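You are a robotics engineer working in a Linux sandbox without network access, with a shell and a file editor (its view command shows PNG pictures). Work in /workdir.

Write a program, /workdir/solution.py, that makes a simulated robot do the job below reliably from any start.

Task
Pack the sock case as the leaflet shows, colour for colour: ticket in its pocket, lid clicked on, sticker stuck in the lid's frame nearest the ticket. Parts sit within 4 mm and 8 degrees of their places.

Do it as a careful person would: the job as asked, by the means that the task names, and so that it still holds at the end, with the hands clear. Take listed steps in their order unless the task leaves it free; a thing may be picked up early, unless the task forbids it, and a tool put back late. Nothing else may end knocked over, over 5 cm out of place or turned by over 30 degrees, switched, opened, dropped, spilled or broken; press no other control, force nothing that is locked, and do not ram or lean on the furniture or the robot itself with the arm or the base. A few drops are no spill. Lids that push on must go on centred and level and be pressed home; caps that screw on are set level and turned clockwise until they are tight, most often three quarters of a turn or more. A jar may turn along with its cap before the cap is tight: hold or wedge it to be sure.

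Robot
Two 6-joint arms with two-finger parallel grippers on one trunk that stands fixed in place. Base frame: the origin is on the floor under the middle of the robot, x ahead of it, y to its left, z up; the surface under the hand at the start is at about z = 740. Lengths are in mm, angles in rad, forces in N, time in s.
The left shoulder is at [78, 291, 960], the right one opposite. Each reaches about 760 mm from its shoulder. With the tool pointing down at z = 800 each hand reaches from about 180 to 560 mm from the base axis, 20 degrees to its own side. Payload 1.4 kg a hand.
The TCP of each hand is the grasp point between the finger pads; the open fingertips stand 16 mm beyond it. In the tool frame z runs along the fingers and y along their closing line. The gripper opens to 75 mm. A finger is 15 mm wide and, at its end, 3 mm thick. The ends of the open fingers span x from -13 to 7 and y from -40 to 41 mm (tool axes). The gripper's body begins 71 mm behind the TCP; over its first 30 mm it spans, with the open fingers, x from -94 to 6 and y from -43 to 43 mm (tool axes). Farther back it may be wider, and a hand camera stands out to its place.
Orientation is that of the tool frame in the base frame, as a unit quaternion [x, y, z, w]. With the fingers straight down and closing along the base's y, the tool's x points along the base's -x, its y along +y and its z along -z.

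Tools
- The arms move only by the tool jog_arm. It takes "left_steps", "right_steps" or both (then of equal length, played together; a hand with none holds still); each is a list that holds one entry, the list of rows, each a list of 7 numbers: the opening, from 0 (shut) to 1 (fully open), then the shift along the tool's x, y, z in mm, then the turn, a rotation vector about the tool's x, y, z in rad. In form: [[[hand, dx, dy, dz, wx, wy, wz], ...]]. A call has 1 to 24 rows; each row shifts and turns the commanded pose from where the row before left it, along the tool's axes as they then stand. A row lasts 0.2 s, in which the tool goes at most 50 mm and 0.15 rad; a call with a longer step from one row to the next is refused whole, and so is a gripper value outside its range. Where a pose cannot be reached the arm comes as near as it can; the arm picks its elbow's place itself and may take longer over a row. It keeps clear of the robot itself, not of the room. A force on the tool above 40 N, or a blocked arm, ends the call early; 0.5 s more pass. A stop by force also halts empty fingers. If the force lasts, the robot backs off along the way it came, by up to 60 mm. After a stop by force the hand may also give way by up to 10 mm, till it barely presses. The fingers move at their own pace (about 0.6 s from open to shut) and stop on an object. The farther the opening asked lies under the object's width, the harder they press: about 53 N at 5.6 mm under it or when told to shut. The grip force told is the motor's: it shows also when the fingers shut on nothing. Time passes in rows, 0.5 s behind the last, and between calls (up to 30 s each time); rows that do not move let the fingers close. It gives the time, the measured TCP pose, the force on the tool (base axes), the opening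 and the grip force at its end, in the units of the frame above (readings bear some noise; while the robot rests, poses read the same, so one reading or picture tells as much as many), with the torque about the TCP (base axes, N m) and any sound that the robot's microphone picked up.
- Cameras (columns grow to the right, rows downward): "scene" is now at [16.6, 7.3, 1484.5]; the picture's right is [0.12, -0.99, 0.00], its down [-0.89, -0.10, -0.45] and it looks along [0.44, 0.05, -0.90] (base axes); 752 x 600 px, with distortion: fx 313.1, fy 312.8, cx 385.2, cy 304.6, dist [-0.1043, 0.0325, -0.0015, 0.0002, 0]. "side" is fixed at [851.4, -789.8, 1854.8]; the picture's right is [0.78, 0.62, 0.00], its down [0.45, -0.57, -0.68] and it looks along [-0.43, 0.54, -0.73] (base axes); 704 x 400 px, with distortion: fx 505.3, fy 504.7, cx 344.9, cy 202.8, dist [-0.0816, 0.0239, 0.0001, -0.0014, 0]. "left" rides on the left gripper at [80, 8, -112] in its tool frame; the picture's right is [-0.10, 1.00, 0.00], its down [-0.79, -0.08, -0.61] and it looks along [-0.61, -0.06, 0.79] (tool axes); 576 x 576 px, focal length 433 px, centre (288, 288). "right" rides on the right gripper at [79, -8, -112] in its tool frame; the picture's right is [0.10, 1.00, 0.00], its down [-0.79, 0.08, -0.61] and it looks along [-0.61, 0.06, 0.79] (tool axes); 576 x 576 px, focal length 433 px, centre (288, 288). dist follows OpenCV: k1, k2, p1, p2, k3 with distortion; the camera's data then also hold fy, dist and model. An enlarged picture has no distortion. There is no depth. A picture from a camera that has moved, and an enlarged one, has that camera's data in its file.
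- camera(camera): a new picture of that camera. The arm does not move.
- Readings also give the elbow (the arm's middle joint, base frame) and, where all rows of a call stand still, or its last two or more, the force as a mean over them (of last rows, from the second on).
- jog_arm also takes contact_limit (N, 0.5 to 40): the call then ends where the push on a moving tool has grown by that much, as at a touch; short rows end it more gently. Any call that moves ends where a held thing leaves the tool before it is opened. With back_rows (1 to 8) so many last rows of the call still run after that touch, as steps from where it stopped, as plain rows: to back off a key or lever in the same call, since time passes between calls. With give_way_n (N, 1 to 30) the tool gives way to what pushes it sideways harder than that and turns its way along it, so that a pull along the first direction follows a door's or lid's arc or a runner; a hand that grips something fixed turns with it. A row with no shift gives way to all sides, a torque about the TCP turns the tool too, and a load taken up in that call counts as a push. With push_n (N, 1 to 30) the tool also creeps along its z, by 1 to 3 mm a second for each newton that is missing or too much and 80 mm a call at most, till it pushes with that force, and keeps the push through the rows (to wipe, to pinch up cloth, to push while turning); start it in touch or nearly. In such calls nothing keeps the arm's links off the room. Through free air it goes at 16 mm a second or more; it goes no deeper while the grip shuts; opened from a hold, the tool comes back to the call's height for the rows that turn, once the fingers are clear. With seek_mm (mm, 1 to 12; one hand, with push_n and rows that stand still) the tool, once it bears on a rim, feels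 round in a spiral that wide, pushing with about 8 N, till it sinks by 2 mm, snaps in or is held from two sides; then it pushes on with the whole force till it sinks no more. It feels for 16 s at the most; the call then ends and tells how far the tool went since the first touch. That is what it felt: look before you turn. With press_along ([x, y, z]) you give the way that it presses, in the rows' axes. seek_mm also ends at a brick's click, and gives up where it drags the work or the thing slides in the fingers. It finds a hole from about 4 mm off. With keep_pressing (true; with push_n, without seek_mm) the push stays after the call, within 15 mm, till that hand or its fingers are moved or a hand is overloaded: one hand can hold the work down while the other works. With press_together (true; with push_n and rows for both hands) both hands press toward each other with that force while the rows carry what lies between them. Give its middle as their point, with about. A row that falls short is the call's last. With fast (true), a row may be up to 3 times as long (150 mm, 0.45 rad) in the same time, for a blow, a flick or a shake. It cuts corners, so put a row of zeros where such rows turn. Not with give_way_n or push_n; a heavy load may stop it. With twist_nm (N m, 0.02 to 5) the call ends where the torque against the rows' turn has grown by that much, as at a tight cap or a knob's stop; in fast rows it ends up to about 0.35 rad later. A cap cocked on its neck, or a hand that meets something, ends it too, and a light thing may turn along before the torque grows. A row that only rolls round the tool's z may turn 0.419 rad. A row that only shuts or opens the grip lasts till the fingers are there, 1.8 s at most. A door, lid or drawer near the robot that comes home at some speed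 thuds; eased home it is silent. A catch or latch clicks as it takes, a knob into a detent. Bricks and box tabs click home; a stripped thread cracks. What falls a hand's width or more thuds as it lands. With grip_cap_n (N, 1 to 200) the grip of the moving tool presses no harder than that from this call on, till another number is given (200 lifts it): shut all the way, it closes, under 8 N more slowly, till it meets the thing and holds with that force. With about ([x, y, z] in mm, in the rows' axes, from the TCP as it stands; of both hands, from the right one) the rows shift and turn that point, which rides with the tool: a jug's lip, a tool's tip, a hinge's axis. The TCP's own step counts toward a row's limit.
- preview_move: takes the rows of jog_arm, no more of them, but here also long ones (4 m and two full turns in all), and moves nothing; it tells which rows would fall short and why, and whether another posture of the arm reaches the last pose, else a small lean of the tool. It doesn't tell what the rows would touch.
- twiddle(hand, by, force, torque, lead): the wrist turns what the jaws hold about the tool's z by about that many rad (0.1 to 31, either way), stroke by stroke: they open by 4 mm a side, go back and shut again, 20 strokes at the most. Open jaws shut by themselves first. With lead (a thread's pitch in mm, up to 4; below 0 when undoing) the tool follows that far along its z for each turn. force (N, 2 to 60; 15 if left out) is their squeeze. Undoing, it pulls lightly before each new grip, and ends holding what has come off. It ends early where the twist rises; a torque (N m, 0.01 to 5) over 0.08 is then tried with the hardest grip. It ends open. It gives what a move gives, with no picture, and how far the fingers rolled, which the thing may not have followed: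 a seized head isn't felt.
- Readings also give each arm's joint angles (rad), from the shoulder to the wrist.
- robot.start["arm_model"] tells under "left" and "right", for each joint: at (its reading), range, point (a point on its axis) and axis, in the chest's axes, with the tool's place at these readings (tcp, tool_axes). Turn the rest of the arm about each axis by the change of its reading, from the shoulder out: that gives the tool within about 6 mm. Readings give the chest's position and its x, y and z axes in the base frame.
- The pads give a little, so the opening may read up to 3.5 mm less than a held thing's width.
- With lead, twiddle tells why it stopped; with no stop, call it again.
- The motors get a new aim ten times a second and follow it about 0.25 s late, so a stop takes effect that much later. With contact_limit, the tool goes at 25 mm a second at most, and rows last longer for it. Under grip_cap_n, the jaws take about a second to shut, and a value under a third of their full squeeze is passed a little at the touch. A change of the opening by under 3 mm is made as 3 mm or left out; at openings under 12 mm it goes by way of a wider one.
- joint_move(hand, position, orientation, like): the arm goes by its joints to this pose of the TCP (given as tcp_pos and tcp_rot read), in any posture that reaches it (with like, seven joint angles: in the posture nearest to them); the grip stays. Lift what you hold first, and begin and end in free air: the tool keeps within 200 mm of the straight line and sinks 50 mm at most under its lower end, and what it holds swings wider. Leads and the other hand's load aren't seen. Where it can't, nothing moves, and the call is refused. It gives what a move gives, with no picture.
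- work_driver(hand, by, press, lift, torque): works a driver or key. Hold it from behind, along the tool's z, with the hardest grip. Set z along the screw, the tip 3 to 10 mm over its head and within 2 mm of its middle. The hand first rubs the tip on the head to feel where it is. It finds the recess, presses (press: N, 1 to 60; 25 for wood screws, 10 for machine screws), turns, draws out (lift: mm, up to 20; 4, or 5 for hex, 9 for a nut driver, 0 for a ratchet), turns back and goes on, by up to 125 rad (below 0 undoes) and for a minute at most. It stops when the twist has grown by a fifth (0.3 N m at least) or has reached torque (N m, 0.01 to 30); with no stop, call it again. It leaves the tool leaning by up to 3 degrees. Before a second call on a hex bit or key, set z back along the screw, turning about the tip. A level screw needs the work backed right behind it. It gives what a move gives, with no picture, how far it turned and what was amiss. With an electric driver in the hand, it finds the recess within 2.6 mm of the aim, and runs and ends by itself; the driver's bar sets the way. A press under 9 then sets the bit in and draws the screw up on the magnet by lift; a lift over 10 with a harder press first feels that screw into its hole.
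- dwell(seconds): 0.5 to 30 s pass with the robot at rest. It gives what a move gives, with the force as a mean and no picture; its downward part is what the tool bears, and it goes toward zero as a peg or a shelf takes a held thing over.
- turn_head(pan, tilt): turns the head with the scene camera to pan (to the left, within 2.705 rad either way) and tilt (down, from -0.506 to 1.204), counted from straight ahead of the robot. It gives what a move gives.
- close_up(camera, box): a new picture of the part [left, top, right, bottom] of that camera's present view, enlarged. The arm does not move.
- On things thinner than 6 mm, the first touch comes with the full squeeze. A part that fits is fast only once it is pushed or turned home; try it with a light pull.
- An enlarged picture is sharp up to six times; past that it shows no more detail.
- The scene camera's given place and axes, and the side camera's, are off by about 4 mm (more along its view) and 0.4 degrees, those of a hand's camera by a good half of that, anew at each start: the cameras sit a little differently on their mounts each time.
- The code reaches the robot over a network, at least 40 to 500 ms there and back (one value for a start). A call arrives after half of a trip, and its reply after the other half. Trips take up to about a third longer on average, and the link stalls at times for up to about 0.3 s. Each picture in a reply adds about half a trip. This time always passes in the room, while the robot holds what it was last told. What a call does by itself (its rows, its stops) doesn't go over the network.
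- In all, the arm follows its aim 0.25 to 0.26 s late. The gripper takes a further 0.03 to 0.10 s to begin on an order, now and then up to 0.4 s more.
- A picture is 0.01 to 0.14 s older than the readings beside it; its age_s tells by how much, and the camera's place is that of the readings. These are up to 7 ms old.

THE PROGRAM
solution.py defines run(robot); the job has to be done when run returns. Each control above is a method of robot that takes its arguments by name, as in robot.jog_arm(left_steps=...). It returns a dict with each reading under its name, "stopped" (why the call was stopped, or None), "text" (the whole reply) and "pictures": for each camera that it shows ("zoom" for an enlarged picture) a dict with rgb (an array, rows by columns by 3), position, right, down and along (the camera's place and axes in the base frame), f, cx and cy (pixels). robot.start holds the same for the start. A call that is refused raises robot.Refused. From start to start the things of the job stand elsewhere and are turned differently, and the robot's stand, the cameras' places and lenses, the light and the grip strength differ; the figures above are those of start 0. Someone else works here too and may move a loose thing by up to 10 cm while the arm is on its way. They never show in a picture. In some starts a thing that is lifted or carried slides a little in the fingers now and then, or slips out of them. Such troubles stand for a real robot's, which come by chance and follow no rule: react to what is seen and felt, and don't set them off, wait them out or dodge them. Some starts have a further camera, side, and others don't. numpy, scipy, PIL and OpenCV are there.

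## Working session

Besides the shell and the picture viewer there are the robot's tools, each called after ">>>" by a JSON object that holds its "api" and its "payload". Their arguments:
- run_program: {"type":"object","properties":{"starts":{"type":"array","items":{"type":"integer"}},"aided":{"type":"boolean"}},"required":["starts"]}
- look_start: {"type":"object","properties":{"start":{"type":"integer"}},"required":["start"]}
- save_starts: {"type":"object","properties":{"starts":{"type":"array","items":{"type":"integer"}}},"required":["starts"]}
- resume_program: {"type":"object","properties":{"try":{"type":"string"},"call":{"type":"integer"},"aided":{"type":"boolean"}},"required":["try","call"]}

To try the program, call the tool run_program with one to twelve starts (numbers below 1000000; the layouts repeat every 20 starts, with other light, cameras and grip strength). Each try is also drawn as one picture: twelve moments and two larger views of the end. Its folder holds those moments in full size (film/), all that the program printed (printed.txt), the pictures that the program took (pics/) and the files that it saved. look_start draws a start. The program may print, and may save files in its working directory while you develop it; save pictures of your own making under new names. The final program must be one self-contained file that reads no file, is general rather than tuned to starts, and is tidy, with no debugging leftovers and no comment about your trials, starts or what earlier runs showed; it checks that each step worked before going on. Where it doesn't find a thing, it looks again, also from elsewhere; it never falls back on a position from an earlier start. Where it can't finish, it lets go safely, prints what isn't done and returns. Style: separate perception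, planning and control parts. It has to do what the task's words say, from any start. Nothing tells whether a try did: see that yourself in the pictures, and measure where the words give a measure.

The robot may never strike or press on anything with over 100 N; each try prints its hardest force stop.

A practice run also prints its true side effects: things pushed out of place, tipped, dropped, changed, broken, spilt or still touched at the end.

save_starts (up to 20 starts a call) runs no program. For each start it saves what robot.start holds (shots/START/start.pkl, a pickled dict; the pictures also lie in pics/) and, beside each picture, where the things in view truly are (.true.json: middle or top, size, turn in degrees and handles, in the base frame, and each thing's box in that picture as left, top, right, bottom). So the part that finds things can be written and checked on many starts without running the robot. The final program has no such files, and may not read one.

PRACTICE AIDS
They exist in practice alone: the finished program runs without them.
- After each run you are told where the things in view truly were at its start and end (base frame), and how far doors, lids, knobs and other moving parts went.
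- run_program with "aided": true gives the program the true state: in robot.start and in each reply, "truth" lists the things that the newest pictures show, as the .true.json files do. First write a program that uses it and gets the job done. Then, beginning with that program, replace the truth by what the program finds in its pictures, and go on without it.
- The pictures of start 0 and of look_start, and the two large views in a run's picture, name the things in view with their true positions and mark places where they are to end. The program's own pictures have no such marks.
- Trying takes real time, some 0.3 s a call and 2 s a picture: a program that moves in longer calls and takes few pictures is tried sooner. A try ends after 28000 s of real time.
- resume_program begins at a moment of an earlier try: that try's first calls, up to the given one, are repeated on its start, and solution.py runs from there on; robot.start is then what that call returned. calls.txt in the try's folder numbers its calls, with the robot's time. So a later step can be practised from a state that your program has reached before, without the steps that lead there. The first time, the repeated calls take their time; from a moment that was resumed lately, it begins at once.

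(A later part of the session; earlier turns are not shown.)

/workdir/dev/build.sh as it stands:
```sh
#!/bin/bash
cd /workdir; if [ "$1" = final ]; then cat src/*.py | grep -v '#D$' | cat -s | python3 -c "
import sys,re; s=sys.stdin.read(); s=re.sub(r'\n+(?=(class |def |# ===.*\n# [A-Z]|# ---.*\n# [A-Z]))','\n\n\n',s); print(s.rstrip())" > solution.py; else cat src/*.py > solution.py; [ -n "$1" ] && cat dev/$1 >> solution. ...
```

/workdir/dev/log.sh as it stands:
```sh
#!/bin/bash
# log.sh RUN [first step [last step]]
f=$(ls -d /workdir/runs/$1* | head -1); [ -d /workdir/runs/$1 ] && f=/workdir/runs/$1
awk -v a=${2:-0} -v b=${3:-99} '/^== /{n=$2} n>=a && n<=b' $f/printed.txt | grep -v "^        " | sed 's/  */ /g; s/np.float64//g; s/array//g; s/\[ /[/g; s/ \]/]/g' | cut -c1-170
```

```bash
cd /workdir; grep -h "slid \|plan rack\|plan lid\|plan case" runs/02[0-6]*/printed.txt | head -20; ls runs/027_start15 | head -40 | tr '\n' ' '; grep -n "RACK\|LID_HALF\|HANDLE_HALF" src/d_shapes.py | head; sed -n 45,75p runs/027_start15/calls.txt | cut -c1-150
```

```text
  plan case left 1.0 pitch 10
  plan lid left 1.0 pitch 45
  plan rack left 1.0 pitch 25
  plan lid right 1.0 pitch 5
  plan rack right 1.0 pitch 5
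  plan rack right 1.0 pitch 5
  plan lid right 0.9 pitch 20
calls.txt d001_case.pkl d001_case.png d002_rack.pkl d002_rack.png d003_lid.pkl d003_lid.png d004_sticker's block.pkl d004_sticker's block.png d005_cal.pkl d005_cal.png d006_cal.pkl d006_cal.png d007_cal.pkl d007_cal.png d008_cal.pkl d008_cal.png d009_cal.pkl d009_cal.png d010_cal.pkl d010_cal.png d011_cal.pkl d011_cal.png d012_cal.pkl d012_cal.png d013_lid.pkl d013_lid.png d014_lid.pkl d014_lid.png d015_rack.pkl d015_rack.png d016_rack.pkl d016_rack.png d017_case.pkl d017_case.png d018_rack.pkl d018_rack.png d019_rack.pkl d019_rack.png d020_racked.pkl 72:        self.in_rack = shift(slot, 0, RACK_FLOOR)
94:        clear = (np.abs(outline[:, 1]) > RACK_HALF[1] + 8) | (outline[:, 2] > RACK_TOP - RACK_FLOOR)
101:RACK_HALF, RACK_TOP, RACK_FLOOR = (72.5, 60.0), 18.0, 4.0
110:    grooves = [edge((card.slot + x, -RACK_HALF[1], RACK_TOP), (card.slot + x, RACK_HALF[1], RACK_TOP),
116:        base = np.vstack([box_outline(eye, (-RACK_HALF[0], -RACK_HALF[1], 0), (*RACK_HALF, RACK_TOP))] + grooves)
123:LID_HALF, LID_TOP, LID_SEAT = (92.3, 121.3), 39.5, FLANGE_TOP
125:HANDLE_HALF, HANDLE_HEIGHT = (6.0, 44.5), 19.5
137:    return box_outline(eye, (-HANDLE_HALF[0], -HANDLE_HALF[1], LID_TOP),
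138:                       (*HANDLE_HALF, LID_TOP + HANDLE_HEIGHT - 1), trim=3)
45 111.6 s jog_arm
46 112.9 s jog_arm
47 114.5 s jog_arm
48 116.8 s jog_arm
49 122.5 s jog_arm
50 123.5 s joint_move
51 123.8 s close_up
52 126.0 s jog_arm
53 131.4 s jog_arm
54 131.8 s camera
55 134.5 s jog_arm
56 136.5 s jog_arm
57 138.2 s jog_arm
58 140.8 s jog_arm
59 142.1 s jog_arm
60 143.7 s jog_arm
61 145.9 s jog_arm
62 151.6 s jog_arm
63 152.7 s joint_move
64 153.0 s close_up
65 153.9 s close_up
66 154.6 s close_up
67 156.6 s jog_arm
68 162.3 s jog_arm
69 163.3 s jog_arm
70 163.6 s camera
71 166.6 s jog_arm
72 168.6 s jog_arm
73 170.3 s jog_arm
74 172.7 s jog_arm
75 173.8 s jog_arm
```

```bash
cd /workdir; ls -d runs/02[0-6]* | tr '\n' ' '; grep -A8 "plan rack" runs/024_start11/printed.txt | cut -c1-150 | head -12; cat dev/mont.py | head -20; python3 dev/mont.py 027_start15 3 420 d014_lid d015_rack d016_rack; sed -n 60,140p src/d_shapes.py
```

```text
runs/020_start0 runs/021_start0 runs/022_start0 runs/023_start0 runs/024_start0 runs/024_start1 runs/024_start11 runs/024_start15 runs/024_start2 runs/024_start4 runs/025_start11 runs/025_start4 runs/026_start11   plan rack left 1.0 pitch 25
   sight rack 0.56 142 [ 4.7 -7.3  6.1 -1.1  0.   0.1]
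     settle 1 [-2.5  0.2  0.2 -0.1  0.1 -0.6]
         [-0.7  3.2 -6.1  1.1  0.5  0.1] [-5. 30. -2. -0.  5. 10.] [-0.1  0.4  2.3]
         [ 2.2 -2.8  1.  -0.2 -0.   0.2] [ -4.  32. -16.  21.   4.   6.] [-1.5  4.1  1.3]
         [-0.5 -2.5  1.5 -0.   0.1  0.2] [  4.  28. -29.  -7.   5.   6.] [-4.9  9.4  1. ]
         [-1.7  1.8 -2.6  0.8  0.3  0.3] [-10.  24. -20.  -6.   2.   5.] [-4.2  9.2  0.5]
         [ 0.5  2.4 -2.5  0.8  0.3  0.6] [-6. 31. -2. 20.  4.  4.] [0.7 0.  1. ]
         [ 1.2 -2.7  2.6 -0.1 -0.1  0.4] [  5.  31. -16.  22.   1.   4.] [ 0.2 -0.8  2.1]
import sys,cv2,numpy as np,glob
def mont(ims,cols,h=None):
    h=h or ims[0].shape[0]
    ims=[cv2.resize(i,(int(i.shape[1]*h/i.shape[0]),h),interpolation=cv2.INTER_AREA if h<i.shape[0] else cv2.INTER_CUBIC) for i in ims]
    R=[np.hstack(ims[i:i+cols]) for i in range(0,len(ims),cols)]; w=max(r.shape[1] for r in R)
    return np.vstack([np.pad(r,((0,0),(0,w-r.shape[1]),(0,0))) for r in R])
if __name__=='__main__':
    d,cols,h=sys.argv[1],int(sys.argv[2]),int(sys.argv[3]); ims=[]
    d=glob.glob(f'/workdir/runs/{d}*')[0]
    for n in sys.argv[4:]:
        f=(glob.glob(f'{d}/pics/{int(n):03d}_*.png') if n.isdigit() else glob.glob(f'{d}/{n}'))[0]; im=cv2.imread(f); cv2.putText(im,n,(4,18),0,.6,(0,255,255),2); ims.append(im)
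    cv2.imwrite('/workdir/view/a.png',mont(ims,cols,h))
            ends = bounds.copy()
            ends[:, a], ends[:, b] = bounds[i, a], bounds[j, b]
            out = np.eye(3)[a] * (2 * i - 1) + np.eye(3)[b] * (2 * j - 1)
            edges.append(edge(*ends, out, step, min(trim, np.abs(ends[1] - ends[0]).max() / 4)))
    return np.vstack(edges)


class Card:
    """A divider or the ticket: its size, its slot in the rack and how it shows in pictures."""

    def __init__(self, name, length, height, slot, insets, depth, racked, held):
        self.name, self.length, self.height, self.slot = name, length, height, slot
        self.in_rack = shift(slot, 0, RACK_FLOOR)
        self.insets, self.depth = insets, depth
        self.low, self.high = np.array([-1, -length / 2, 0]), np.array([1, length / 2, height])
        self.racked = Shape(self.racked_edges, racked, 0.04)
        self.held = Shape(self.held_edges, held, 0.04)
        self.top = Shape(self.top_edges, held, 0.04)

    def held_edges(self, eye):
        """The outline, in which the short edges across the card count as much as long ones."""
        outline = box_outline(eye, self.low, self.high, 2.0)
        across = np.abs(outline[:, 3]) > 0.5
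        return np.vstack([outline[~across]] + [outline[across]] * 5)

    def top_edges(self, eye):
        outline = self.held_edges(eye)
        return outline[outline[:, 2] > self.height - 15]

    def corners(self):
        return np.array(list(itertools.product(*zip(self.low, self.high))))

    def racked_edges(self, eye):
        outline = box_outline(eye, self.low, self.high, 3.0)
        clear = (np.abs(outline[:, 1]) > RACK_HALF[1] + 8) | (outline[:, 2] > RACK_TOP - RACK_FLOOR)
        top = [edge((x, self.low[1], self.height), (x, self.high[1], self.height), X * x, 7, 2)
               for x in (-1, 1)]
        ends = [edge((-0.3, y, self.height), (0.3, y, self.height), Y * y, 0.3) for y in (self.low[1], self.high[1])]
        return np.vstack([outline[clear & (outline[:, 2] < self.height)]] + top + ends)


RACK_HALF, RACK_TOP, RACK_FLOOR = (72.5, 60.0), 18.0, 4.0
LONG_DIVIDERS = [Card("long divider", 228.0, 42.0, x, (30, 42), 17, tan, warmth) for x in (62.5, 37.5)]
SHORT_DIVIDERS = [Card("short divider", 169.0, 42.0, x, (28,), 17, tan, warmth) for x in (12.5, -12.5, -37.5)]
TICKET = Card("ticket", 52.0, 66.0, -62.5, (24,), 14, whiteness, whiteness)


def rack_shape(cards):
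    """The rack with these dividers in it."""
    slots = [card.slot for card in cards]
    grooves = [edge((card.slot + x, -RACK_HALF[1], RACK_TOP), (card.slot + x, RACK_HALF[1], RACK_TOP),
                    -X * x, 8, 4) for card in LONG_DIVIDERS + SHORT_DIVIDERS for x in (-1.2, 1.2)]

    def edges(eye):
        parts = [moved_edges(card.racked_edges(apply(inverse(card.in_rack), eye)), card.in_rack)
                 for card in cards]
        base = np.vstack([box_outline(eye, (-RACK_HALF[0], -RACK_HALF[1], 0), (*RACK_HALF, RACK_TOP))] + grooves)
        clear = (base[:, 0] > max(slots, default=-np.inf) + 28) | (base[:, 0] < min(slots, default=0) - 28)
        return np.vstack(parts + [base[clear]])

    return Shape(edges, tan, 0.04)


LID_HALF, LID_TOP, LID_SEAT = (92.3, 121.3), 39.5, FLANGE_TOP
FRAME_X, FRAME_HALF, FRAME_LINE = 52.0, (27.2, 42.2), 0.8
HANDLE_HALF, HANDLE_HEIGHT = (6.0, 44.5), 19.5


def lid_edges(eye):
    edges = []
    for x, axis, sign, falling in itertools.product((-FRAME_X, FRAME_X), (0, 1), (1, -1), (1, -1)):
        line = side_edge(axis, sign, np.add(FRAME_HALF, falling * FRAME_LINE), LID_TOP, falling, 4)
        edges.append(moved_edges(line, shift(x)))
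    return np.vstack(edges)


def handle_edges(eye):
    return box_outline(eye, (-HANDLE_HALF[0], -HANDLE_HALF[1], LID_TOP),
                       (*HANDLE_HALF, LID_TOP + HANDLE_HEIGHT - 1), trim=3)

Traceback (most recent call last):
  File "/workdir/dev/mont.py", line 11, in <module>
    f=(glob.glob(f'{d}/pics/{int(n):03d}_*.png') if n.isdigit() else glob.glob(f'{d}/{n}'))[0]; im=cv2.imread(f); cv2.putText(im,n,(4,18),0,.6,(0,255,255),2); ims.append(im)
      ~~~~~~~~~~~~~~~~~~~~~~~~~~~~~~~~~~~~~~~~~~~~~~~~~~~~~~~~~~~~~~~~~~~~~~~~~~~~~~~~~~~~~^^^
IndexError: list index out of range
```

View /workdir/view/a.png

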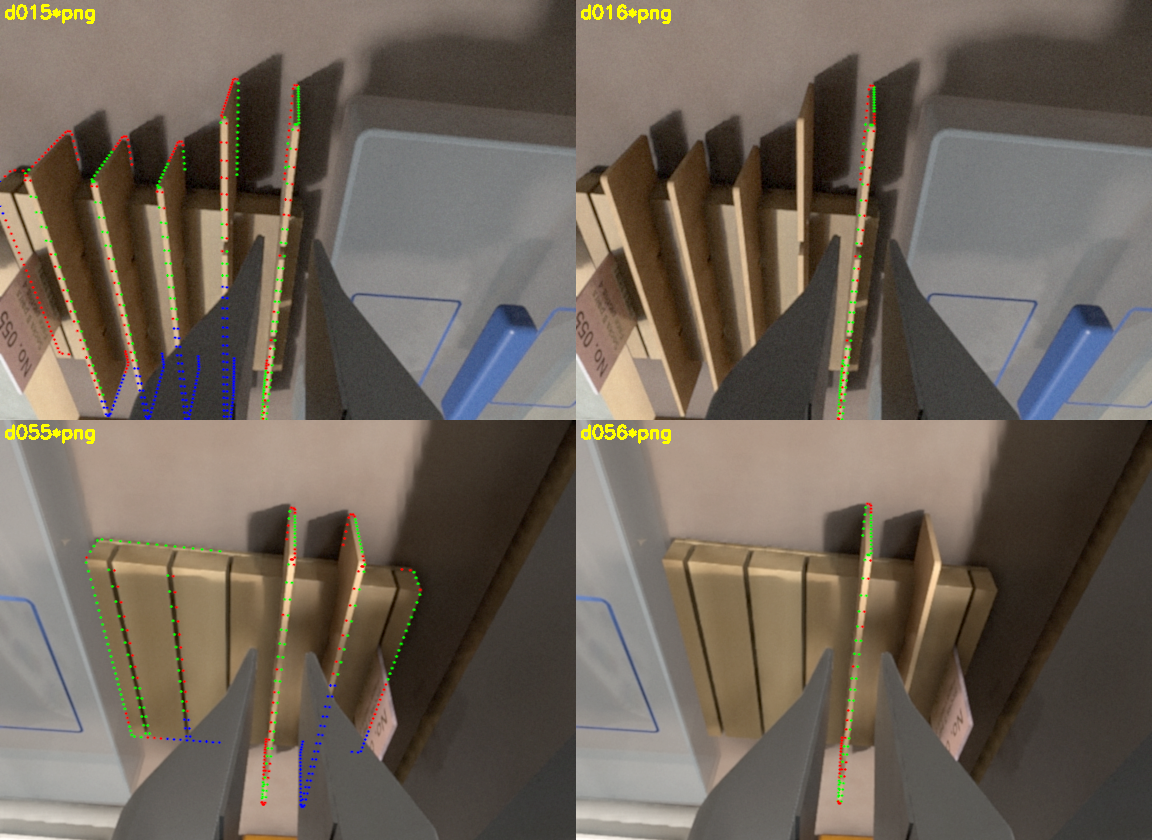

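```bash
cd /workdir; python3 dev/mont.py 027_start15 3 420 'd014*png' 'd015*png' 'd016*png'; grep -h -B3 -A3 "slid" runs/024_start1{1,5}/printed.txt runs/024_start1/printed.txt| cut -c1-150 | head; grep -h "find rack\|find lid" runs/024_start15/printed.txt | head -5;  grep -h "find rack\|find lid" runs/024_start11/printed.txt | head -5
```

```text
  find rack [ 236.5 -405.5  749.     0.     0.     0. ] 0.79
  find lid [ 416.5 -416.4  749.     0.     0.    -0. ] 1.0
  find lid [ 434.  -416.2  749.     0.     0.    -0.7] 0.97
  find rack [ 241.3 -406.1  749.     0.     0.     0.9] 0.59
  find lid [ 434.  -416.1  749.     0.     0.    -0.7] 0.98
  find rack [ 242.3 -207.6  749.     0.     0.    -0. ] 0.79
  find lid [ 422.2 -218.   749.     0.     0.     0. ] 1.0
  find lid [ 436.6 -219.1  749.     0.     0.    -0.3] 1.0
  find rack [ 266.2 -208.2  749.     0.     0.    -0.5] 0.79
  find rack [ 266.2 -208.1  749.     0.     0.    -0.5] 0.8
```

View /workdir/view/a.png

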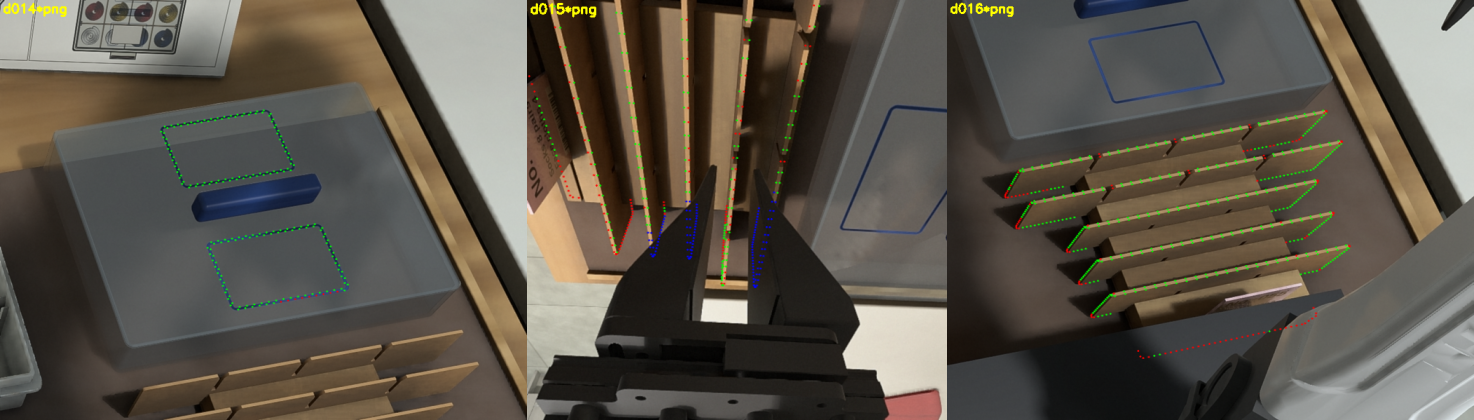

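```bash
cd /workdir; dev/log.sh 027_start11 1 2 | grep -v "find \|sight rack\|racked" | head -75
```

```text
== 1 the long divider in its place 178.3
 plan long divider right 1.0 pitch 5
 TC source belief [302.9 -208.7 774.6] truth-belief [-2.9 -2.3 -0.6] tilt 0.1 0 yaw -1.3 -91.0 
 settle 0 [-0. 2. 1.4 0.5 -0.2 0.1]
 settle 1 [-0.7 0.1 -0.5 0.2 0.3 -0.1]
 gap 0.9 [0. -0.1 -0.4 0.1 0.2 -0.1]
 TC lifted belief [302.2 -208.4 811.7] truth-belief [-1.2 -1.6 0.3] tilt 0.8 2 yaw -1.1 -91.0 
 held 1.0 50 [-0. 1.3 0.2 0.1 0.5 0.1] | 1.0 51 [-0.6 1.6 0.3 0.5 0.8 0.3]
 sight case 0.82 138 [0.9 -0.9 -1.4 0. 0. -0.1]
 TC hover belief [448.8 95.5 852.6] truth-belief [-8.8 -2.5 -0.6] tilt 5.9 6 yaw -0.4 -90.0 [415.7 91.8 747.6 0. 0. -0.1]
 settle 3 [-0.4 -0.4 0.2 -0.4 0.3 0.1]
 settle 3 [-0.8 0.1 -4.3 -0.1 0.3 0.]
 at [0.8 3.9 43.3] [5.6 -0.3 -0.] [0.9 -0.3 4.4]
 at [1.8 2.7 44.1] [1.1 -0.4 0.2] [-7.3 -6.8 0.2]
 sight case 0.85 116 [-0. -1.5 -1.7 -0.2 0.1 -0.1]
 at [3.6 3.9 44.1] [1.3 -0.4 0.2] [-7.3 -6.8 0.2]
 settle 5 [-1.7 -1.7 -5.4 -1.1 0.4 -0.2]
 at [1.7 3.3 41.2] [0.6 -1.3 0.1] [-4.6 -4.2 12.7]
 settle 5 [0.8 1.5 5. -0.3 -1. 0.4]
 at [-1.4 -0.2 21.5] [0.3 0.1 -0.5] [-7.5 -8. 2.4]
 at [-1. 0.9 16.9] [0.4 -0.5 -0.3] [2. 1.6 17.4]
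 settle 5 [1. 0. 3.6 -0. 0.1 -0.1]
 at [2. 3.1 27.2] [0.7 -0.6 -0.4] [-6.4 -5.5 -0.9]
 at [3.1 5.8 5.2] [2. -0.5 0.5] [-6.5 -5.1 5.6]
 TC seated belief [445.7 95.3 781.5] truth-belief [-5.7 -2.3 15.5] tilt 1.9 12 yaw 0.4 -90.0 
 seated 0.62 [1. -3.6 29.2 11.7 0.2 0.] 53.5 [-51, 58, -63]
 seated 0.62 [1. -3.6 29.2 11.7 0.2 0.1] 53.5 [-58, 58, -63]
 plan long divider right 1.0 pitch 17
 sight case 0.83 134 [1.4 -1.3 -1.7 0.1 -0.1 -0.3]
 TC source belief [449.9 81.8 801.] truth-belief [-8.9 11.2 -4.] tilt 11.8 12 yaw 0.3 -90.0 
 settle 0 [-1.2 2.8 1.4 0.6 0.1 0.2]
 settle 1 [0.6 -0.1 0.3 0.4 0.1 0.2]
 gap 1.1 [0.3 1.8 0.6 -0.1 0.5 0.4]
 TC lifted belief [446.6 81.2 829.6] truth-belief [-6.6 11.8 -4.6] tilt 11.5 12 yaw -0.4 -91.0 
 held 0.7 2 [0.7 8.8 2.8 0.7 0.1 0.] | 1.0 40 [-0.2 9.2 2.7 1. 1.1 0.2]
 sight case 0.84 134 [-0.1 -0.3 -1.5 -0. 0. -0.2]
 TC hover belief [445.4 100.3 846.7] truth-belief [-7.4 1.7 -8.7] tilt 6.2 5 yaw -0.0 -90.0 [414. 90.9 747.5 -0. 0. -0.1]
 settle 6 [0.6 0.2 -1. 0.3 -0.3 0.2]
 settle 1 [0.3 -0.5 1.9 -0.4 -0.3 -0.4]
 at [-0.3 4.5 37.1] [5.9 0.3 0.3] [0.2 1.3 1.9]
 at [4.6 4.7 47.1] [2. -0.6 -0.1] [-7. -8.6 2.3]
Working on the long divider in its place: the long divider is held up at the rim
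 held 0.79 5 [0.5 9.3 2.9 0.8 0.2 0.] | 1.0 40 [-0.1 9.7 2.8 1.1 0.9 0.2]
 sight case 0.82 130 [0.9 -1.2 -1.5 -0. 0.1 -0.1]
 TC hover belief [443.3 92.8 844.6] truth-belief [-8.3 2.2 -7.6] tilt 5.8 6 yaw 0.5 -90.0 [414.9 90.1 747.5 -0. 0.1 -0.1]
 settle 0 [-0.1 0.9 0.7 0.5 0.1 0.2]
 settle 2 [0.3 -1.4 0.5 -0. 0. 0.]
 at [-0.3 5.4 38.5] [5.5 -0. -0.] [-6.2 -4.2 0.5]
 at [-1.1 -1.7 45.2] [1.3 0.8 -0.5] [-7. -8.9 2.]
Working on the long divider in its place: the long divider is held up at the rim
 held 0.74 1 [0.6 9.6 3. 0.8 0.2 0.] | 1.0 39 [-0.1 10. 2.9 1.1 1. 0.2]
 sight case 0.85 138 [0.4 -0.6 -1.7 -0. 0.1 -0.]
 TC hover belief [440.4 96. 846.3] truth-belief [-8.4 1. -7.3] tilt 5.7 6 yaw 0.7 -90.0 [414.6 90.5 747.3 -0. 0.1 0.1]
 settle 8 [1.3 1.9 -0.2 -0.1 -0.2 -0.]
 settle 2 [0.9 0.7 0.6 0.6 -0.1 -0.]
 at [-0.9 3.3 38.4] [4.9 0.1 0.] [-3.6 -3.9 0.5]
 at [3.7 -1.9 40.4] [0.4 -0.6 -0.3] [-7.2 -7.5 -0.6]
 sight case 0.87 103 [-0.9 -1. -1.4 -0.1 0.2 -0.]
 at [5.8 -0.9 39.6] [0.4 -0.6 -0.3] [-7.2 -7.5 -0.6]
 settle 5 [-2.4 0. 0.1 0.1 0.5 0.1]
 at [2.1 0.2 22.4] [0.3 -0.5 0.1] [2.2 1.4 2.9]
 at [1.2 1.2 9.] [0.7 -0.4 -0.] [5.1 3.7 10.6]
 TC seated belief [443.5 90.4 782.9] truth-belief [-3.5 -0.4 -6.9] tilt 0.6 2 yaw 0.1 -90.0 
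 seated 0.77 [1.6 2.8 8. -0.8 0.3 -0.5] 10.3 [76, 16, 20]
 seated 0.77 [1.6 2.9 8. -0.9 0.3 -0.5] 10.3 [76, 16, 20]
 plan long divider right 1.0 pitch 4
 sight case 0.88 122 [0.3 -1.5 -1.6 -0.2 0.1 -0.1]
 TC source belief [446.4 92.9 780.3] truth-belief [-7.4 -2.9 -6.3] tilt 1.4 0 yaw -0.0 -91.0 
 settle 4 [0.2 1.6 -0.1 0. 0.5 0.]
 settle 4 [0.7 -0.6 0.8 -0.2 -0.1 -0.1]
 gap 1.1 [-0.4 1.1 0.9 -0.2 -0.1 0.2]
 TC lifted belief [444. 91. 808.] truth-belief [-6. -3. -7.] tilt 1.6 1 yaw -0.7 -91.0 
 held 0.86 38 [0.1 -3.5 -1.5 -0.4 0.5 0.1] | 0.95 50 [-0.2 -3.1 -0.3 0.8 0.8 0.2]
 sight case 0.85 138 [-0.5 -0.9 -1.7 -0.1 0.1 -0.4]
 TC hover belief [443. 89.1 846.] truth-belief [-8. -0.1 -6.] tilt 6.1 6 yaw -0.2 -91.0 [411.6 90.8 747.3 -0.1 0.1 -1.]
```

```bash
cd /workdir; for s in 1 2 3 5 11 15; do echo "-- $s"; dev/log.sh 027_start$s 1 5 | grep "^ at \|^ seated\|^==" | awk '/^==/{printf "\n%s:", $2} /^ at/{split($0,a,"]"); printf " %s]", substr(a[1],5)} /^ seated/{n=split($0,b,"]"); split(b[2],c," "); printf " S%s/%s", $2, c[1]}'; echo; done
```

```text
-- 1

1: [-1.5 3.7 39.5] [-0.5 1.1 35.9] [-0.2 3. 36.2] [0.5 1.5 23.5] [0.9 1.9 0.3] S0.77/2.7
2: [0.7 4.3 42.7] [0.8 2.5 41.9] [-1.6 2.6 41.] [0.9 0.4 28.4] [0.3 2. 1.1] S0.82/2.9
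3: [0.6 5.9 39.] [2. -6.9 32.8] [0.4 -6. 31.5] [0. -6.3 11.3] [-0.5 -6.3 -7.] S0.86/2.2
4: [0.1 2.3 41.6] [-0.1 0.3 41.3] [-0.1 1.2 41.6] [0.1 1.3 17.3] [0.1 2.4 1.7] S0.84/0.8
5: [0.8 4.3 38.4] [-0.2 -0.2 39.2] [-0.2 0.4 39.1] [1.6 1.6 16.2] [0.6 2.2 1.9] S0.62/1.6
-- 2

1: [-1. 3.7 39.5] [-0.8 -0.3 40.6] [-0.1 1.4 37.7] [1.7 1.4 22.] [0.8 1.7 1.7] S0.79/2.7
2: [-0.1 4.4 40.1] [2.1 0.6 37.6] [0. 1.3 37.1] [-1.1 1.1 25.8] [-0.8 1.6 2.8] S0.79/1.6
3: [-0.8 2.7 39.2] [-1.8 1.6 39.3] [-1.3 2.4 38.8] [1. 2.5 12.8] [0.9 2.2 2.8] S0.76/2.0
4: [-0.1 3.9 39.3] [0.1 1.3 37.8] [0.3 2.1 37.] [1.8 2.8 12.6] [2.5 3.3 1.1] S0.84/4.3
5: [-0.7 5.4 40.6] [-1.4 0. 39.5] [-1.4 0.7 38.8] [2.2 1.7 14.5] [1.6 2.3 3.8] S0.92/8.2
-- 3

1: [0.1 4. 38.6] [0.9 -0.3 37.5] [-0.2 1.2 37.1] [0.3 0.5 25.4] [-0.1 0.7 1.] S0.81/3.4
2: [0.8 3.4 38.7] [0.3 -0.5 38.4] [-1.3 0.7 38.1] [0.2 0.5 23.6] [-0.4 1. 2.2] S0.82/2.0
3: [-0.2 4.6 42.] [0. 0.7 40.4] [-0.3 1.6 40.1] [2.1 2.6 17.7] [0.9 3.1 1.] S0.86/1.6
4: [-0.4 2.6 39.2] [1.3 0.9 40.1] [1.3 1.4 39.6] [2.1 2. 15.] [2. 3.3 5.2] S0.69/1.9
5: [0.9 4.8 39.6] [1. -0.7 37.1] [1.3 -0.3 36.8] [0.1 0.2 12.7] [0.2 0.1 4.1] S0.84/2.3
-- 5

1: [0.7 3.9 38.1] [-0.9 -0.2 38.1] [-0.3 1.8 37.5] [-0.3 2. 23.5] [-0.7 2.1 -0.3] S0.82/1.5
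2: [-0.4 3.8 40.5] [-0.8 -1. 38.5] [-0.4 1.1 38.2] [-1. 1.6 24.7] [-0.5 2.6 1.1] S0.78/2.8
3: [0.8 4.7 42.1] [2.3 1.3 39.8] [2.6 2.2 40.1] [2.9 4.7 14.8] [2.5 3.3 -0.2] S0.89/3.2
4: [0.5 4.1 39.9] [1. 0.4 36.7] [1.2 0.9 37.] [1. 3.1 13.4] [1.1 2.4 2.1] S0.69/0.9
5: [0.3 2.8 38.5] [0.7 0.3 38.1] [1.5 0.7 38.] [2.5 1.7 14.7] [2.4 2. 2.4] S0.85/8.3
-- 11

1: [0.8 3.9 43.3] [1.8 2.7 44.1] [3.6 3.9 44.1] [1.7 3.3 41.2] [-1.4 -0.2 21.5] [-1. 0.9 16.9] [2. 3.1 27.2] [3.1 5.8 5.2] S0.62/53.5 S0.62/53.5 [-0.3 4.5 37.1] [4.6 4.7 47.1] [-0.3 5.4 38.5] [-1.1 -1.7 45.2] [-0.9 3.3 38.4] [3.7 -1.9 40.4] [5.8 -0.9 39.6] [2.1 0.2 22.4] [1.2 1.2 9.] S0.77/10.3 S0.77/10.3 [0.9 5.9 42.2] [-1.7 -1.7 40.2] [-0. -1. 39.5] [-1.1 -1.9 19.1] [-1.2 -1.8 6.7] S0.84/3.1
2: [-0.4 3.3 39.5] [-0.9 0.1 37.3] [0.5 1.5 36.8] [-0.7 1.3 22.9] [-0.4 1.5 0.8] S0.85/2.1
3: [-0.8 5.3 45.2] [0.1 -3.3 43.] [0.1 -4. 43.1] [-3.8 -5.2 18.4] [-2.4 -2.6 13.9] [-2.4 -5. 18.1] [-1.2 -2.8 14.5] [3.2 -4.7 10.] [1.7 -4.7 -2.8] S0.87/3.9
4: [2.1 1.4 36.7] [-2.3 -0.2 40.8] [-2.2 0.6 41.2] [0.5 3.2 17.5] [-1.1 1.7 2.6] S0.83/1.3
5: [-0.3 4.2 37.1] [0.4 -0.4 40.] [0.2 0.8 39.7] [0.9 2.5 14.3] [-0.3 1.9 7.3] S0.81/1.3
-- 15

1: [0.2 4.4 39.7] [0.6 0.2 38.] [0.8 1.5 37.7] [-0.2 0.6 24.7] [-0.4 0.8 0.3] S0.79/2.6
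2: [0.1 4.5 40.1] [-1.4 -0. 39.4] [-0.6 1.3 39.2] [-1. 0.4 23.5] [-0.7 1.3 1.1] S0.82/3.6
3: [-0.1 4.4 40.3] [1.3 0.7 39.5] [1.3 1.2 40.1] [0.3 2.5 13.6] [0.2 2.2 1.1] S0.74/1.7
4: [0.1 4.7 39.6] [1.4 0.8 38.4] [1.4 1.4 38.5] [0.2 1.9 13.9] [0.1 1.6 2.3] S0.84/2.3
5: [0.7 4.3 39.3] [1.3 0.2 38.7] [1.5 1.3 38.2] [1. 3.3 12.7] [0.9 3.1 1.1] S0.9/3.8
```

```bash
cd /workdir; cat src/e_rolls.py src/m_rolls.py
```

```text
# ---------------------------------------------------------------------------------------------
# Rolls. A roll's frame lies in its middle; seen from its top, its groove winds out to the left.
# ---------------------------------------------------------------------------------------------

ROLL_RADIUS, ROLL_HALF = 23.5, 33.0
GROOVE_PITCH, GROOVE_START, GROOVE_TOP = 5.55, 6.4, 32.5
FLAP_ANGLE, BEVEL, BAND_HALF = 1.38, (1.3, 2.5), 6.5
HUES = {"blue": (-0.27, -0.08, 0.34), "red": (0.54, -0.29, -0.24), "teal": (-0.49, 0.23, 0.26),
        "yellow": (0.40, 0.22, -0.62), "grey": (0.0, 0.0, 0.0)}


class Roll:
    def __init__(self, colour, T):
        self.colour, self.T = colour, T

    @property
    def upright(self):
        return self.T[2, 2] > 0.9


def roll_outline(T):
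    angles = np.linspace(0, 2 * np.pi, 12, endpoint=False)
    return apply(T, [(ROLL_RADIUS * np.cos(a), ROLL_RADIUS * np.sin(a), z)
                     for a in angles for z in (-ROLL_HALF, ROLL_HALF)])


def ring_edges(radius, z, angles, outward, upward):
    out = np.c_[np.cos(angles), np.sin(angles), 0 * angles]
    return np.c_[out * np.reshape(radius, (-1, 1)) + Z * z, np.cross(Z, out), outward * out + upward * Z]


def cloth_radius(angles):
    return ROLL_RADIUS + 0.3 - GROOVE_PITCH * ((FLAP_ANGLE - angles) % (2 * np.pi)) / (2 * np.pi)


def roll_edges(eye):
    """The far rim of a roll's top, and on its near side the band's edges and the lower rim."""
    toward, away = np.arctan2(eye[1], eye[0]), np.hypot(eye[0], eye[1])
    half = np.arccos(min(ROLL_RADIUS / away, 1))
    steep = np.arctan2(away, eye[2] - ROLL_HALF) < np.arctan2(*BEVEL)
    inset, drop = (0, BEVEL[1]) if steep else (BEVEL[0], 0)
    near = toward + np.linspace(-0.8, 0.8, 25) * half
    far = toward + np.pi + np.linspace(-1, 1, 31) * (np.pi - half)
    side = np.abs(np.sin(far - toward)) ** 4
    top = ring_edges(cloth_radius(far) - inset * (1 - side), 0, far, 1, 0)
    top[:, 2] = ROLL_HALF - drop * (1 - side) - BEVEL[1] * side
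    return np.vstack([top, ring_edges(cloth_radius(near) - inset, drop - ROLL_HALF, near, 1, 0)]
                     + [ring_edges(ROLL_RADIUS, up * BAND_HALF, near, 0, -up) for up in (1, -1)])


def roll_shape(view, T):
    """A roll's shape, told from all else by the colour that the picture has at its place."""
    toward = apply(inverse(T), view.eye) * (1, 1, 0)
    side = lattice((-4, 0, 4), (-4, 0, 4), (16, 19, 22)) + 20 * toward / np.linalg.norm(toward)
    cloth = np.median(np.log(view.sample(view.rgb, apply(T, side)) + 8.0), axis=0)

    def likeness(rgb):
        off = np.log(rgb + 8) - cloth.astype(np.float32)
        light = off.mean(-1)
        hue = cv2.GaussianBlur(off - light[..., None], (0, 0), 0.7)
        return -np.linalg.norm(hue, axis=-1) - 0.2 * np.abs(light)

    return Shape(roll_edges, likeness, 0.04)


def plan_pixels(view, T, half, step):
    """A grid on the x-y plane of a pose: its points in that frame and their pixels."""
    xs, ys = (np.arange(-h, h + step / 2, step) for h in half)
    grid = np.stack([*np.meshgrid(xs, ys, indexing="ij"), np.zeros((len(xs), len(ys)))], -1)
    return grid, view.project(apply(T, grid))


def find_spirals(view, T, half, sense=1, least=0.3, step=0.7):
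    """Spirals of one sense on the x-y plane of a pose, as (strength, pose), the clearest first."""
    grid, uv = plan_pixels(view, T, np.add(half, 20), step)
    image, shown = read_pixels(view.feature(brightness), uv), view.shows(uv)
    detail = image - cv2.GaussianBlur(image, (0, 0), 2 / step)
    detail = shown * detail / np.sqrt(cv2.GaussianBlur(detail ** 2, (0, 0), 2 / step) + 0.01 ** 2)
    x, y = np.mgrid[-27:28, -27:28] * step
    r = np.hypot(x, y)
    ring = (r > 4) & (r < 18.5)
    wave = ring * np.exp(1j * (2 * np.pi * (r - GROOVE_START) / GROOVE_PITCH - sense * np.arctan2(y, x)))
    response = -fftconvolve(detail, wave[::-1, ::-1], "same") * np.sqrt(2) / ring.sum()
    strength = np.abs(response)
    peaks = np.argwhere((strength == ndimage.maximum_filter(strength, int(50 / step))) & (strength > least))
    found = []
    for i, j in peaks:
        cap = np.maximum(strength - 0.85 * strength[i, j], 0) * (np.linalg.norm(grid - grid[i, j], axis=-1) < 3)
        middle = np.tensordot(cap, grid, 2) / cap.sum()
        found.append((strength[i, j], T @ level(*middle, -sense * np.angle(response[i, j]))))
    return sorted(found, key=lambda spiral: -spiral[0])


def roll_colour(view, top, white):
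    """The colour's name of the roll whose end lies at this pose."""
    grid, uv = plan_pixels(view, top, (46, 46), 1.0)
    radius, pixels = np.linalg.norm(grid, axis=-1), read_pixels(view.rgb, uv) + 8.0
    shade = np.log(np.percentile(pixels[radius < 17], 65, axis=0) / (white + 8))
    name = min(HUES, key=lambda name: np.linalg.norm(shade - shade.mean() - HUES[name]))
    if name != "grey":
        return name
    around = np.log(np.median(pixels[(radius > 34) & (radius < 46)]) / (white.mean() + 8))
    return "white" if shade.mean() - around / 2 > -0.45 else "black"


def case_white(view, case):
    """The colour that the case's rim has in the picture."""
    half = np.add(CASE_INNER, CASE_OUTER) / 2
    rim = np.vstack([side_edge(axis, sign, half, CASE_RIM, 1)[:, :3]
                     for axis, sign in itertools.product((0, 1), (1, -1))])
    uv = view.project(apply(case, rim))
    return np.percentile(read_pixels(view.rgb, uv)[view.shows(uv)], 70, axis=0)


class RollStep:
    """A roll of one colour goes into the middle of its cell."""

    def __init__(self, bench, colour, cell):
        self.bench, self.colour, self.cell = bench, colour, cell
        self.name = f"a {colour} roll in its cell"
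        self.released = self.off = None
        self.tolerance = 2.3

    def take(self):
        bench = self.bench
        if self.off is not None:
            return self.centre()
        bench.find_case()
        bench.find_rolls()
        rolls = [roll for roll in bench.loose if roll.colour == self.colour]
        if not rolls:
            raise Trouble(f"no {self.colour} roll is found")
        target = apply(bench.case, self.cell[:3, 3])
        move, roll = max(((plan_roll(bench.arms, roll.T[:3, 3], [target], bench.obstacles(roll)), roll)
                          for roll in rolls), key=lambda choice: choice[0].score)
        what = f"{self.colour} roll"
        arm, grasp = feasible(move, what).arm, inverse(roll.T) @ move.pick
        arm.grip(ROLL_GAPS[0])
        arm.travel(raised(move.pick, 50), TRAVEL_HEIGHT)
        view = arm.look()
        seen = bench.sight(arm, view, roll_shape(view, roll.T), roll.T, spread(2, 2, 1, yaw=4), what, 0.3).T
        aim = pose(p=(seen - roll.T)[:3, 3]) @ move.pick
        hand = close_on(arm, aim, aim, ROLL_WIDTHS, what, ROLL_GRIP, (2, 1.5, 2, 1.2, 1.2, 5))
        held = inverse(hand) @ pose(roll.T[:3, :3], seen[:3, 3])
        held[1, 3] = 0
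        bench.loose.remove(roll)
        return Load(arm, held, inverse(bench.case) @ move.place @ inverse(grasp))

    def put(self, load):
        bench, arm = self.bench, load.arm
        arm.travel(load.hand(raised(bench.case @ load.place, 76)), TRAVEL_HEIGHT)
        view = arm.look()
        load.check(view, roll_shape(view, load.pose), f"{self.colour} roll", (2.5, 0.5, 2.5, 0.5, 1, 2), 0.25)
        case = bench.sight_case(arm, view, [roll_outline(load.pose)])
        seat = load.hand(case @ load.place)
        self.seen = case; print("   yaw", round(heading(arm.pose) / DEG)); arm.jog([[arm.opening, 0, 0, 0, 0, 0, 0]], grip_cap_n=ROLL_GRIP); tr("hover", load, case)  #D
        arm.move(raised(seat, 49), step=8)
        arm.settle(raised(seat, 49), (1.2, 1.2, 2, 1.5, 1.5, 8), load.held[:3, 3])
        arm.move(raised(seat, 10), step=8, free=False)
        tr("down", load, case)  #D
        if (arm.pose - seat)[2, 3] > 25:
            raise Trouble(f"the {self.colour} roll doesn't go into its cell")
        self.set_down(load, seat)

    def set_down(self, load, seat):
        arm = load.arm
        arm.settle(raised(seat, 3.5), (0.8, 0.8, 1.5, 1.5, 1.5, 8), load.held[:3, 3], tries=6)
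        tr("settled", load, self.seen)  #D
        self.released = load, inverse(self.bench.case) @ pose(p=Z * (seat - arm.pose)[2, 3]) @ arm.pose
        arm.grip(ROLL_GAPS[1])
        tr("open", load, self.seen)  #D
        arm.move(raised(arm.pose, 35), step=10, free=False)

    def centre(self):
        """Takes the roll again as it was let go, and shifts it by what it lies off."""
        (load, hand), case = self.released, self.bench.case
        arm, off, self.off = load.arm, self.off, None
        arm.travel(raised(case @ hand, 35), TRAVEL_HEIGHT)
        close_on(arm, case @ hand, case @ hand, ROLL_WIDTHS, f"{self.colour} roll", ROLL_GRIP, (1, 1, 2, 1.2, 1.2, 3))
        seat = pose(p=-case[:3, :3] @ off) @ arm.pose
        load.held = inverse(arm.pose) @ pose(p=case[:3, :3] @ off) @ self.seen @ load.place  #D
        arm.move(raised(seat, 5), step=2, free=False)
        self.set_down(load, seat)

    def done(self):
        bench = self.bench
        if self.released is None:
            return False
        bench.find_case()
        view, top = bench.shown, bench.case @ self.cell @ shift(z=GROOVE_TOP)
        tops = find_spirals(view, top, (8, 8))
        print("  cell", [(round(a, 2), xyt(inverse(top) @ T)[:2], roll_colour(view, T, bench.white)) for a, T in tops])  #D
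        if not tops:
            return False
        off = (inverse(top) @ tops[0][1])[:3, 3]
        bench.packed = [cell for cell in bench.packed if cell is not self.cell]
        if np.linalg.norm(off) > self.tolerance:
            self.off = off
            return False
        self.tolerance = 2.9
        bench.packed.append(self.cell)
        return True


class Recheck:
    """Rolls that later ones have nudged are centred again."""

    name = "all rolls in the middle of their cells"

    def __init__(self, bench, steps):
        self.bench, self.steps, self.amiss = bench, steps, []

    def take(self):
        for step in self.amiss:
            perform(self.bench, step)

    def done(self):
        self.amiss = [step for step in self.steps if not step.done()]
        return not self.amiss
```

```bash
cd /workdir; cat src/n_lid.py; sed -n 140,180p src/d_shapes.py; cat dev/prep.py
```

```text
class LidStep:
    """The lid goes over one corner of the case first, then down level, and is pressed home."""

    name = "the lid clicked on"

    def __init__(self, bench):
        self.bench, self.clicked = bench, False

    def take(self):
        bench = self.bench
        bench.find_case()
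        bench.find_lid()
        move = feasible(plan_lid(bench.arms[::-1], bench.lid, either_way(bench.case @ shift(z=LID_SEAT)),
                                 LID_LIFTS, bench.obstacles()), "lid")
        arm, grasp = move.arm, inverse(bench.lid) @ move.pick
        arm.grip(HANDLE_GAP)
        arm.travel(raised(move.pick, 55), TRAVEL_HEIGHT)
        lid = bench.sight_lid(arm)
        hand = close_on(arm, lid @ grasp, lid, HANDLE_WIDTHS, "lid's handle", within=(1, 2, 1.2, 0.8, 0.8, 0.8))
        return Load(arm, pinched(hand, lid, grasp), inverse(bench.case) @ move.place @ inverse(grasp))

    def put(self, load):
        bench, arm = self.bench, load.arm
        signs = np.array([1.0, -np.sign(arm.kinematics.base[1]), 0])
        corner = pose(p=signs * (*CASE_OUTER, 0) + Z * LID_SEAT)

        def aim(case, out, height, rise):
            """The lid's leading corner that far out and over the rim, its neighbours higher by rise."""
            tilt = rise / 2 * np.array([-signs[1] / CASE_OUTER[1], signs[0] / CASE_OUTER[0], 0])
            return load.hand(case @ pose(p=out * signs + Z * (CASE_RIM - LID_SEAT + height)) @ corner
                             @ turn(tilt) @ inverse(corner) @ load.place)

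        over = aim(bench.case, 0, 32, 0)
        if np.linalg.norm((arm.pose - over)[:2, 3]) > 30:
            arm.move(arm.highest(arm.pose, max(arm.pose[2, 3], over[2, 3] + 12)), step=10, free=False)
            arm.move(arm.highest(over, over[2, 3] + 12), step=20)
        arm.move(over, step=10)
        view = arm.look()
        load.check(view, LID, "lid", (2, 0.5, 1.5, 0.6, 1.5, 0.6))
        case = bench.sight_case(arm, view, least=0.2)
        centre = load.held[:3, 3]
        arm.move(aim(case, 3, 4, 10), step=5)
        arm.settle(aim(case, 3, 4, 10), (0.8, 0.8, 1.2, 0.4, 0.4, 0.25), centre, case)
        arm.move(aim(case, 3, -6, 10), step=3, free=False)
        arm.settle(aim(case, 3, -6, 10), (1.2, 1.2, 1.2, 0.5, 0.5, 0.3), centre, case, 3)
        bench.scene.look(bench.case, (135, 150), 100)  #D
        arm.move(aim(case, -2.5, -6, 10), aim(case, -2, -8, 0), aim(case, 0, -13, 0), step=2.5, free=False)
        print("   down", xyt(inverse(case @ load.place) @ load.pose), arm.force)  #D
        heights = apply(inverse(case @ load.place) @ load.pose, lattice((-90, 90), (-120, 120), (0,)))[:, 2]
        if heights.max() > 8:
            raise Trouble("the lid rests on the case's rim")
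        try:
            self.clicked = arm.press(34, centre, until=("snap", "click"))
            print("   snap", self.clicked, xyt(inverse(case @ load.place) @ load.pose), arm.force)  #D
        finally:
            arm.grip(HANDLE_GAP)
        bench.lid = bench.case @ load.place
        arm.look()  #D
        arm.move(raised(arm.pose, 35), step=10, free=False)

    def done(self):
        self.bench.find_case()
        self.bench.find_lid()
        print("  lid", xyt(inverse(self.bench.case) @ self.bench.lid))  #D
        return self.clicked


class StickerStep:
    """The sticker is peeled off its block by its free end, laid far end first, and pressed."""

    name = "the sticker stuck in its frame"
    PEEL_TILT, LAY_TILT, FREE = 60 * DEG, 30 * DEG, 55.0

    def __init__(self, bench):
        self.bench = bench

    def frame(self, lid):
        """The lid's frame that is nearest the ticket, in the case's sense."""
        back = np.sign(lid[:3, 0] @ self.bench.case[:3, 0])
        return lid @ turn(Z * np.pi * (back < 0)) @ shift(-FRAME_X, 0, LID_TOP)

    def take(self):
        bench, arm = self.bench, self.bench.left
        bench.find_block()
        source = locate(bench.shown, STICKER, bench.block @ STICKER_ON_BLOCK, spread(4, 4, yaw=3)).T
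        print("  sticker", xyt(inverse(bench.block) @ source))  #D

        def hand(y, z, gap):
            return scooping(source, self.PEEL_TILT, y, z, gap)

        arm.grip(STICKER_GAP)
        arm.travel(hand(48, 22, STICKER_GAP), TRAVEL_HEIGHT + 30)
        source = bench.sight(arm, arm.look(), STICKER, source, spread(2, 2, 1, yaw=1), "sticker", 0.5).T
        arm.move(hand(44, 8, STICKER_GAP), hand(31, -14, STICKER_GAP), step=5)
        arm.settle(hand(28, -14, STICKER_GAP), (1.2, 1.2, 1.5, 1.5, 1.5, 1.5))
        arm.move(hand(22, 0, 30), step=4, gap=30, free=False, grip_cap_n=20)
        arm.move(hand(15, 7, 0), step=4, gap=0, free=False)
        arm.grip(0, 20)
        print("   gap", arm.gap, xyt(inverse(hand(15, 7, 0)) @ arm.pose))  #D
        arm.move(hand(4, 25, 0), hand(-6, 44, 0), hand(0, 75, 0), step=4, free=False)
        return Load(arm, inverse(scooping(np.eye(4), 0, self.FREE - STICKER_HALF[1], 0, 0)), None, -1)

    def put(self, load):
        bench, arm = self.bench, load.arm
        far = shift(y=-STICKER_HALF[1])

        def aim(frame, height, free=None):
            """The sticker tipped up about its far end, or with only a free length off the lid."""
            lying = 0 if free is None else self.FREE - free
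            return load.hand(frame @ shift(0, lying, height) @ far @ turn(X * self.LAY_TILT)
                             @ shift(y=-lying) @ inverse(far))

        arm.travel(aim(self.frame(bench.lid), 25), TRAVEL_HEIGHT)
        frame = self.frame(bench.sight_lid(arm, 0.4))
        tip = apply(load.held, far[:3, 3])
        arm.move(aim(frame, 8), step=4)
        arm.settle(aim(frame, 8), (0.7, 0.7, 1.2, 1, 1, 0.7), tip)
        view = bench.scene.look(frame @ shift(z=-10), (60, 80), 60)
        arm.look()  #D
        true = self.frame(bench.lid) @ inverse(frame)
        cover_gripper(view, true @ arm.pose, arm.gap)
        fit = locate(view, STICKER, true @ load.pose, spread(2, 3, 0.5, 2, 1, 2), draws=2000)
        print("   sticker held", round(fit.share, 2), fit.count, xyt(inverse(true @ load.pose) @ fit.T))  #D
        dump("stheld", view, (STICKER, fit.T))  #D
        arm.move(aim(frame, -2), step=3, free=False)
        arm.look()  #D
        arm.move(aim(frame, 0, 20), step=3, free=False)
        arm.look()  #D
        arm.grip(14)
        arm.move(frame @ shift(0, 25, 4) @ inverse(frame) @ arm.pose, step=3, free=False)
        arm.move(raised(arm.pose, 50), free=False)
        self.done()  #D
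        self.press()

    def press(self):
        """Presses the sticker down with the shut fingertips, from its far end to its near one."""
        bench = self.bench
        bench.stand_back()
        ends = apply(self.frame(bench.lid), [(0, -27, 0), (0, 28, 0)])
        move = feasible(plan_press(bench.arms, *ends, bench.obstacles()), "fingertips onto the sticker")
        arm = move.arm
        arm.grip(0)
        arm.travel(raised(move.pick, 40), TRAVEL_HEIGHT)
        seen = bench.sight_lid(arm, 0.3) @ inverse(bench.lid)
        for share in np.linspace(0, 1, 5):
            spot = seen @ pose(p=share * (ends[1] - ends[0])) @ move.pick
            arm.move(raised(spot, 9), step=8, free=False)
            arm.move(raised(spot, -13), step=4, free=False)
            print("   pressed", xyt(inverse(spot) @ arm.pose)[:3], arm.force)  #D
            arm.move(raised(spot, 12), step=8, free=False)
        arm.move(raised(arm.pose, 30), free=False)
        arm.grip(CARD_GAP)

    def done(self):
        bench = self.bench
        bench.stand_back()  #D
        bench.find_lid()
        frame = self.frame(bench.lid)
        fit = locate(bench.shown, STICKER, frame, spread(4, 4, yaw=4))
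        print("  sticker", round(fit.share, 2), xyt(inverse(frame) @ fit.T))  #D
        dump("stuck", bench.shown, (STICKER, fit.T))  #D
        return True



LID = Shape(lid_edges, blueness, 0.03)
HANDLE = Shape(handle_edges, blueness, 0.06)

STICKER_HALF, BLOCK_HALF, BLOCK_TOP = (22.0, 35.0), (28.8, 44.4), 50.0
STICKER_ON_BLOCK = shift(-17, 37.5, BLOCK_TOP + 0.5)
STICKER = Shape(lambda eye: np.vstack([side_edge(axis, sign, STICKER_HALF, 0, 1, 2, 2.5) for axis, sign
                                       in itertools.product((0, 1), (1, -1))]), whiteness, 0.1)
BLOCK = Shape(lambda eye: box_outline(eye, (-BLOCK_HALF[0], -BLOCK_HALF[1], 0),
                                      (*BLOCK_HALF, BLOCK_TOP - 0.5), trim=4), warmth, 0.1)


def finger_corners(gap, sign):
    """One finger's outline in the tool frame: the pad's far side, then the back from the tip."""
    corners = np.array([(-32.3, 0, -20), (-16.4, 0, 4), (-5.4, 0, 16), (5.8, 0, 16),
                        (5.8, 2.7, 16), (5.8, 7.2, -10), (6.7, 16.3, -35)])
    return (corners + Y * (gap / 2 + 0.75)) * [1, sign, 1]


def finger_shape(gap):
    edges = []
    for sign in (1, -1):
        corners = finger_corners(gap, sign)
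        ways = (sign * Y, sign * Y, sign * Y, -Z, -sign * Y, -sign * Y)
        edges += [edge(a, b, way, 2.5, 0.8) for a, b, way in zip(corners, corners[1:], ways)]
    return Shape(lambda eye: np.vstack(edges), brightness, 0.08)


def cover_gripper(view, hand, gap):
    """Masks the fingers and the gripper's body in the picture of the hand at this pose."""
    for sign in (1, -1):
        corners = finger_corners(gap, sign)
        root = [(-70, sign * gap / 2, -70), (8, sign * (gap / 2 + 36), -70)]
        view.cover(apply(hand, np.vstack([corners[:-1], root[0], corners[-2] - 50 * Z])), 7)
        view.cover(apply(hand, np.vstack([corners[-2:], root])), 7)
    view.cover(apply(hand, [(x, y, z) for x, z in ((14, -66), (-60, -95)) for y in (-90, 90)]))


"""prep.py RUN:STEP[:only,only] ...   builds a resume solution; prints the call to resume at"""
import sys,glob,json,pickle,os,re,shutil
cfg=[]
for spec in sys.argv[1:]:
    p=spec.split(':'); d=glob.glob('/workdir/runs/'+p[0]+('' if '_' in p[0] else '*'))[0]; i=int(p[1]); only=[int(x) for x in p[2].split(',')] if len(p)>2 else []
    t=pickle.load(open(d+'/state%02d.pkl'%i,'rb'))[-1]
    L=[l.split() for l in open(d+'/calls.txt').read().split('\n') if re.match(r'\d+ [\d.]+ s',l)]
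    k=max(j for j,l in enumerate(L) if float(l[1])<=t+0.06)
    print(d,i,t,'call',L[k][0],[' '.join(l) for l in L[k:k+3]]); cfg.append([d,i,only,t])
json.dump(cfg,open('/workdir/dev/resume.json','w'))
os.system('/workdir/dev/build.sh resume.py')
```

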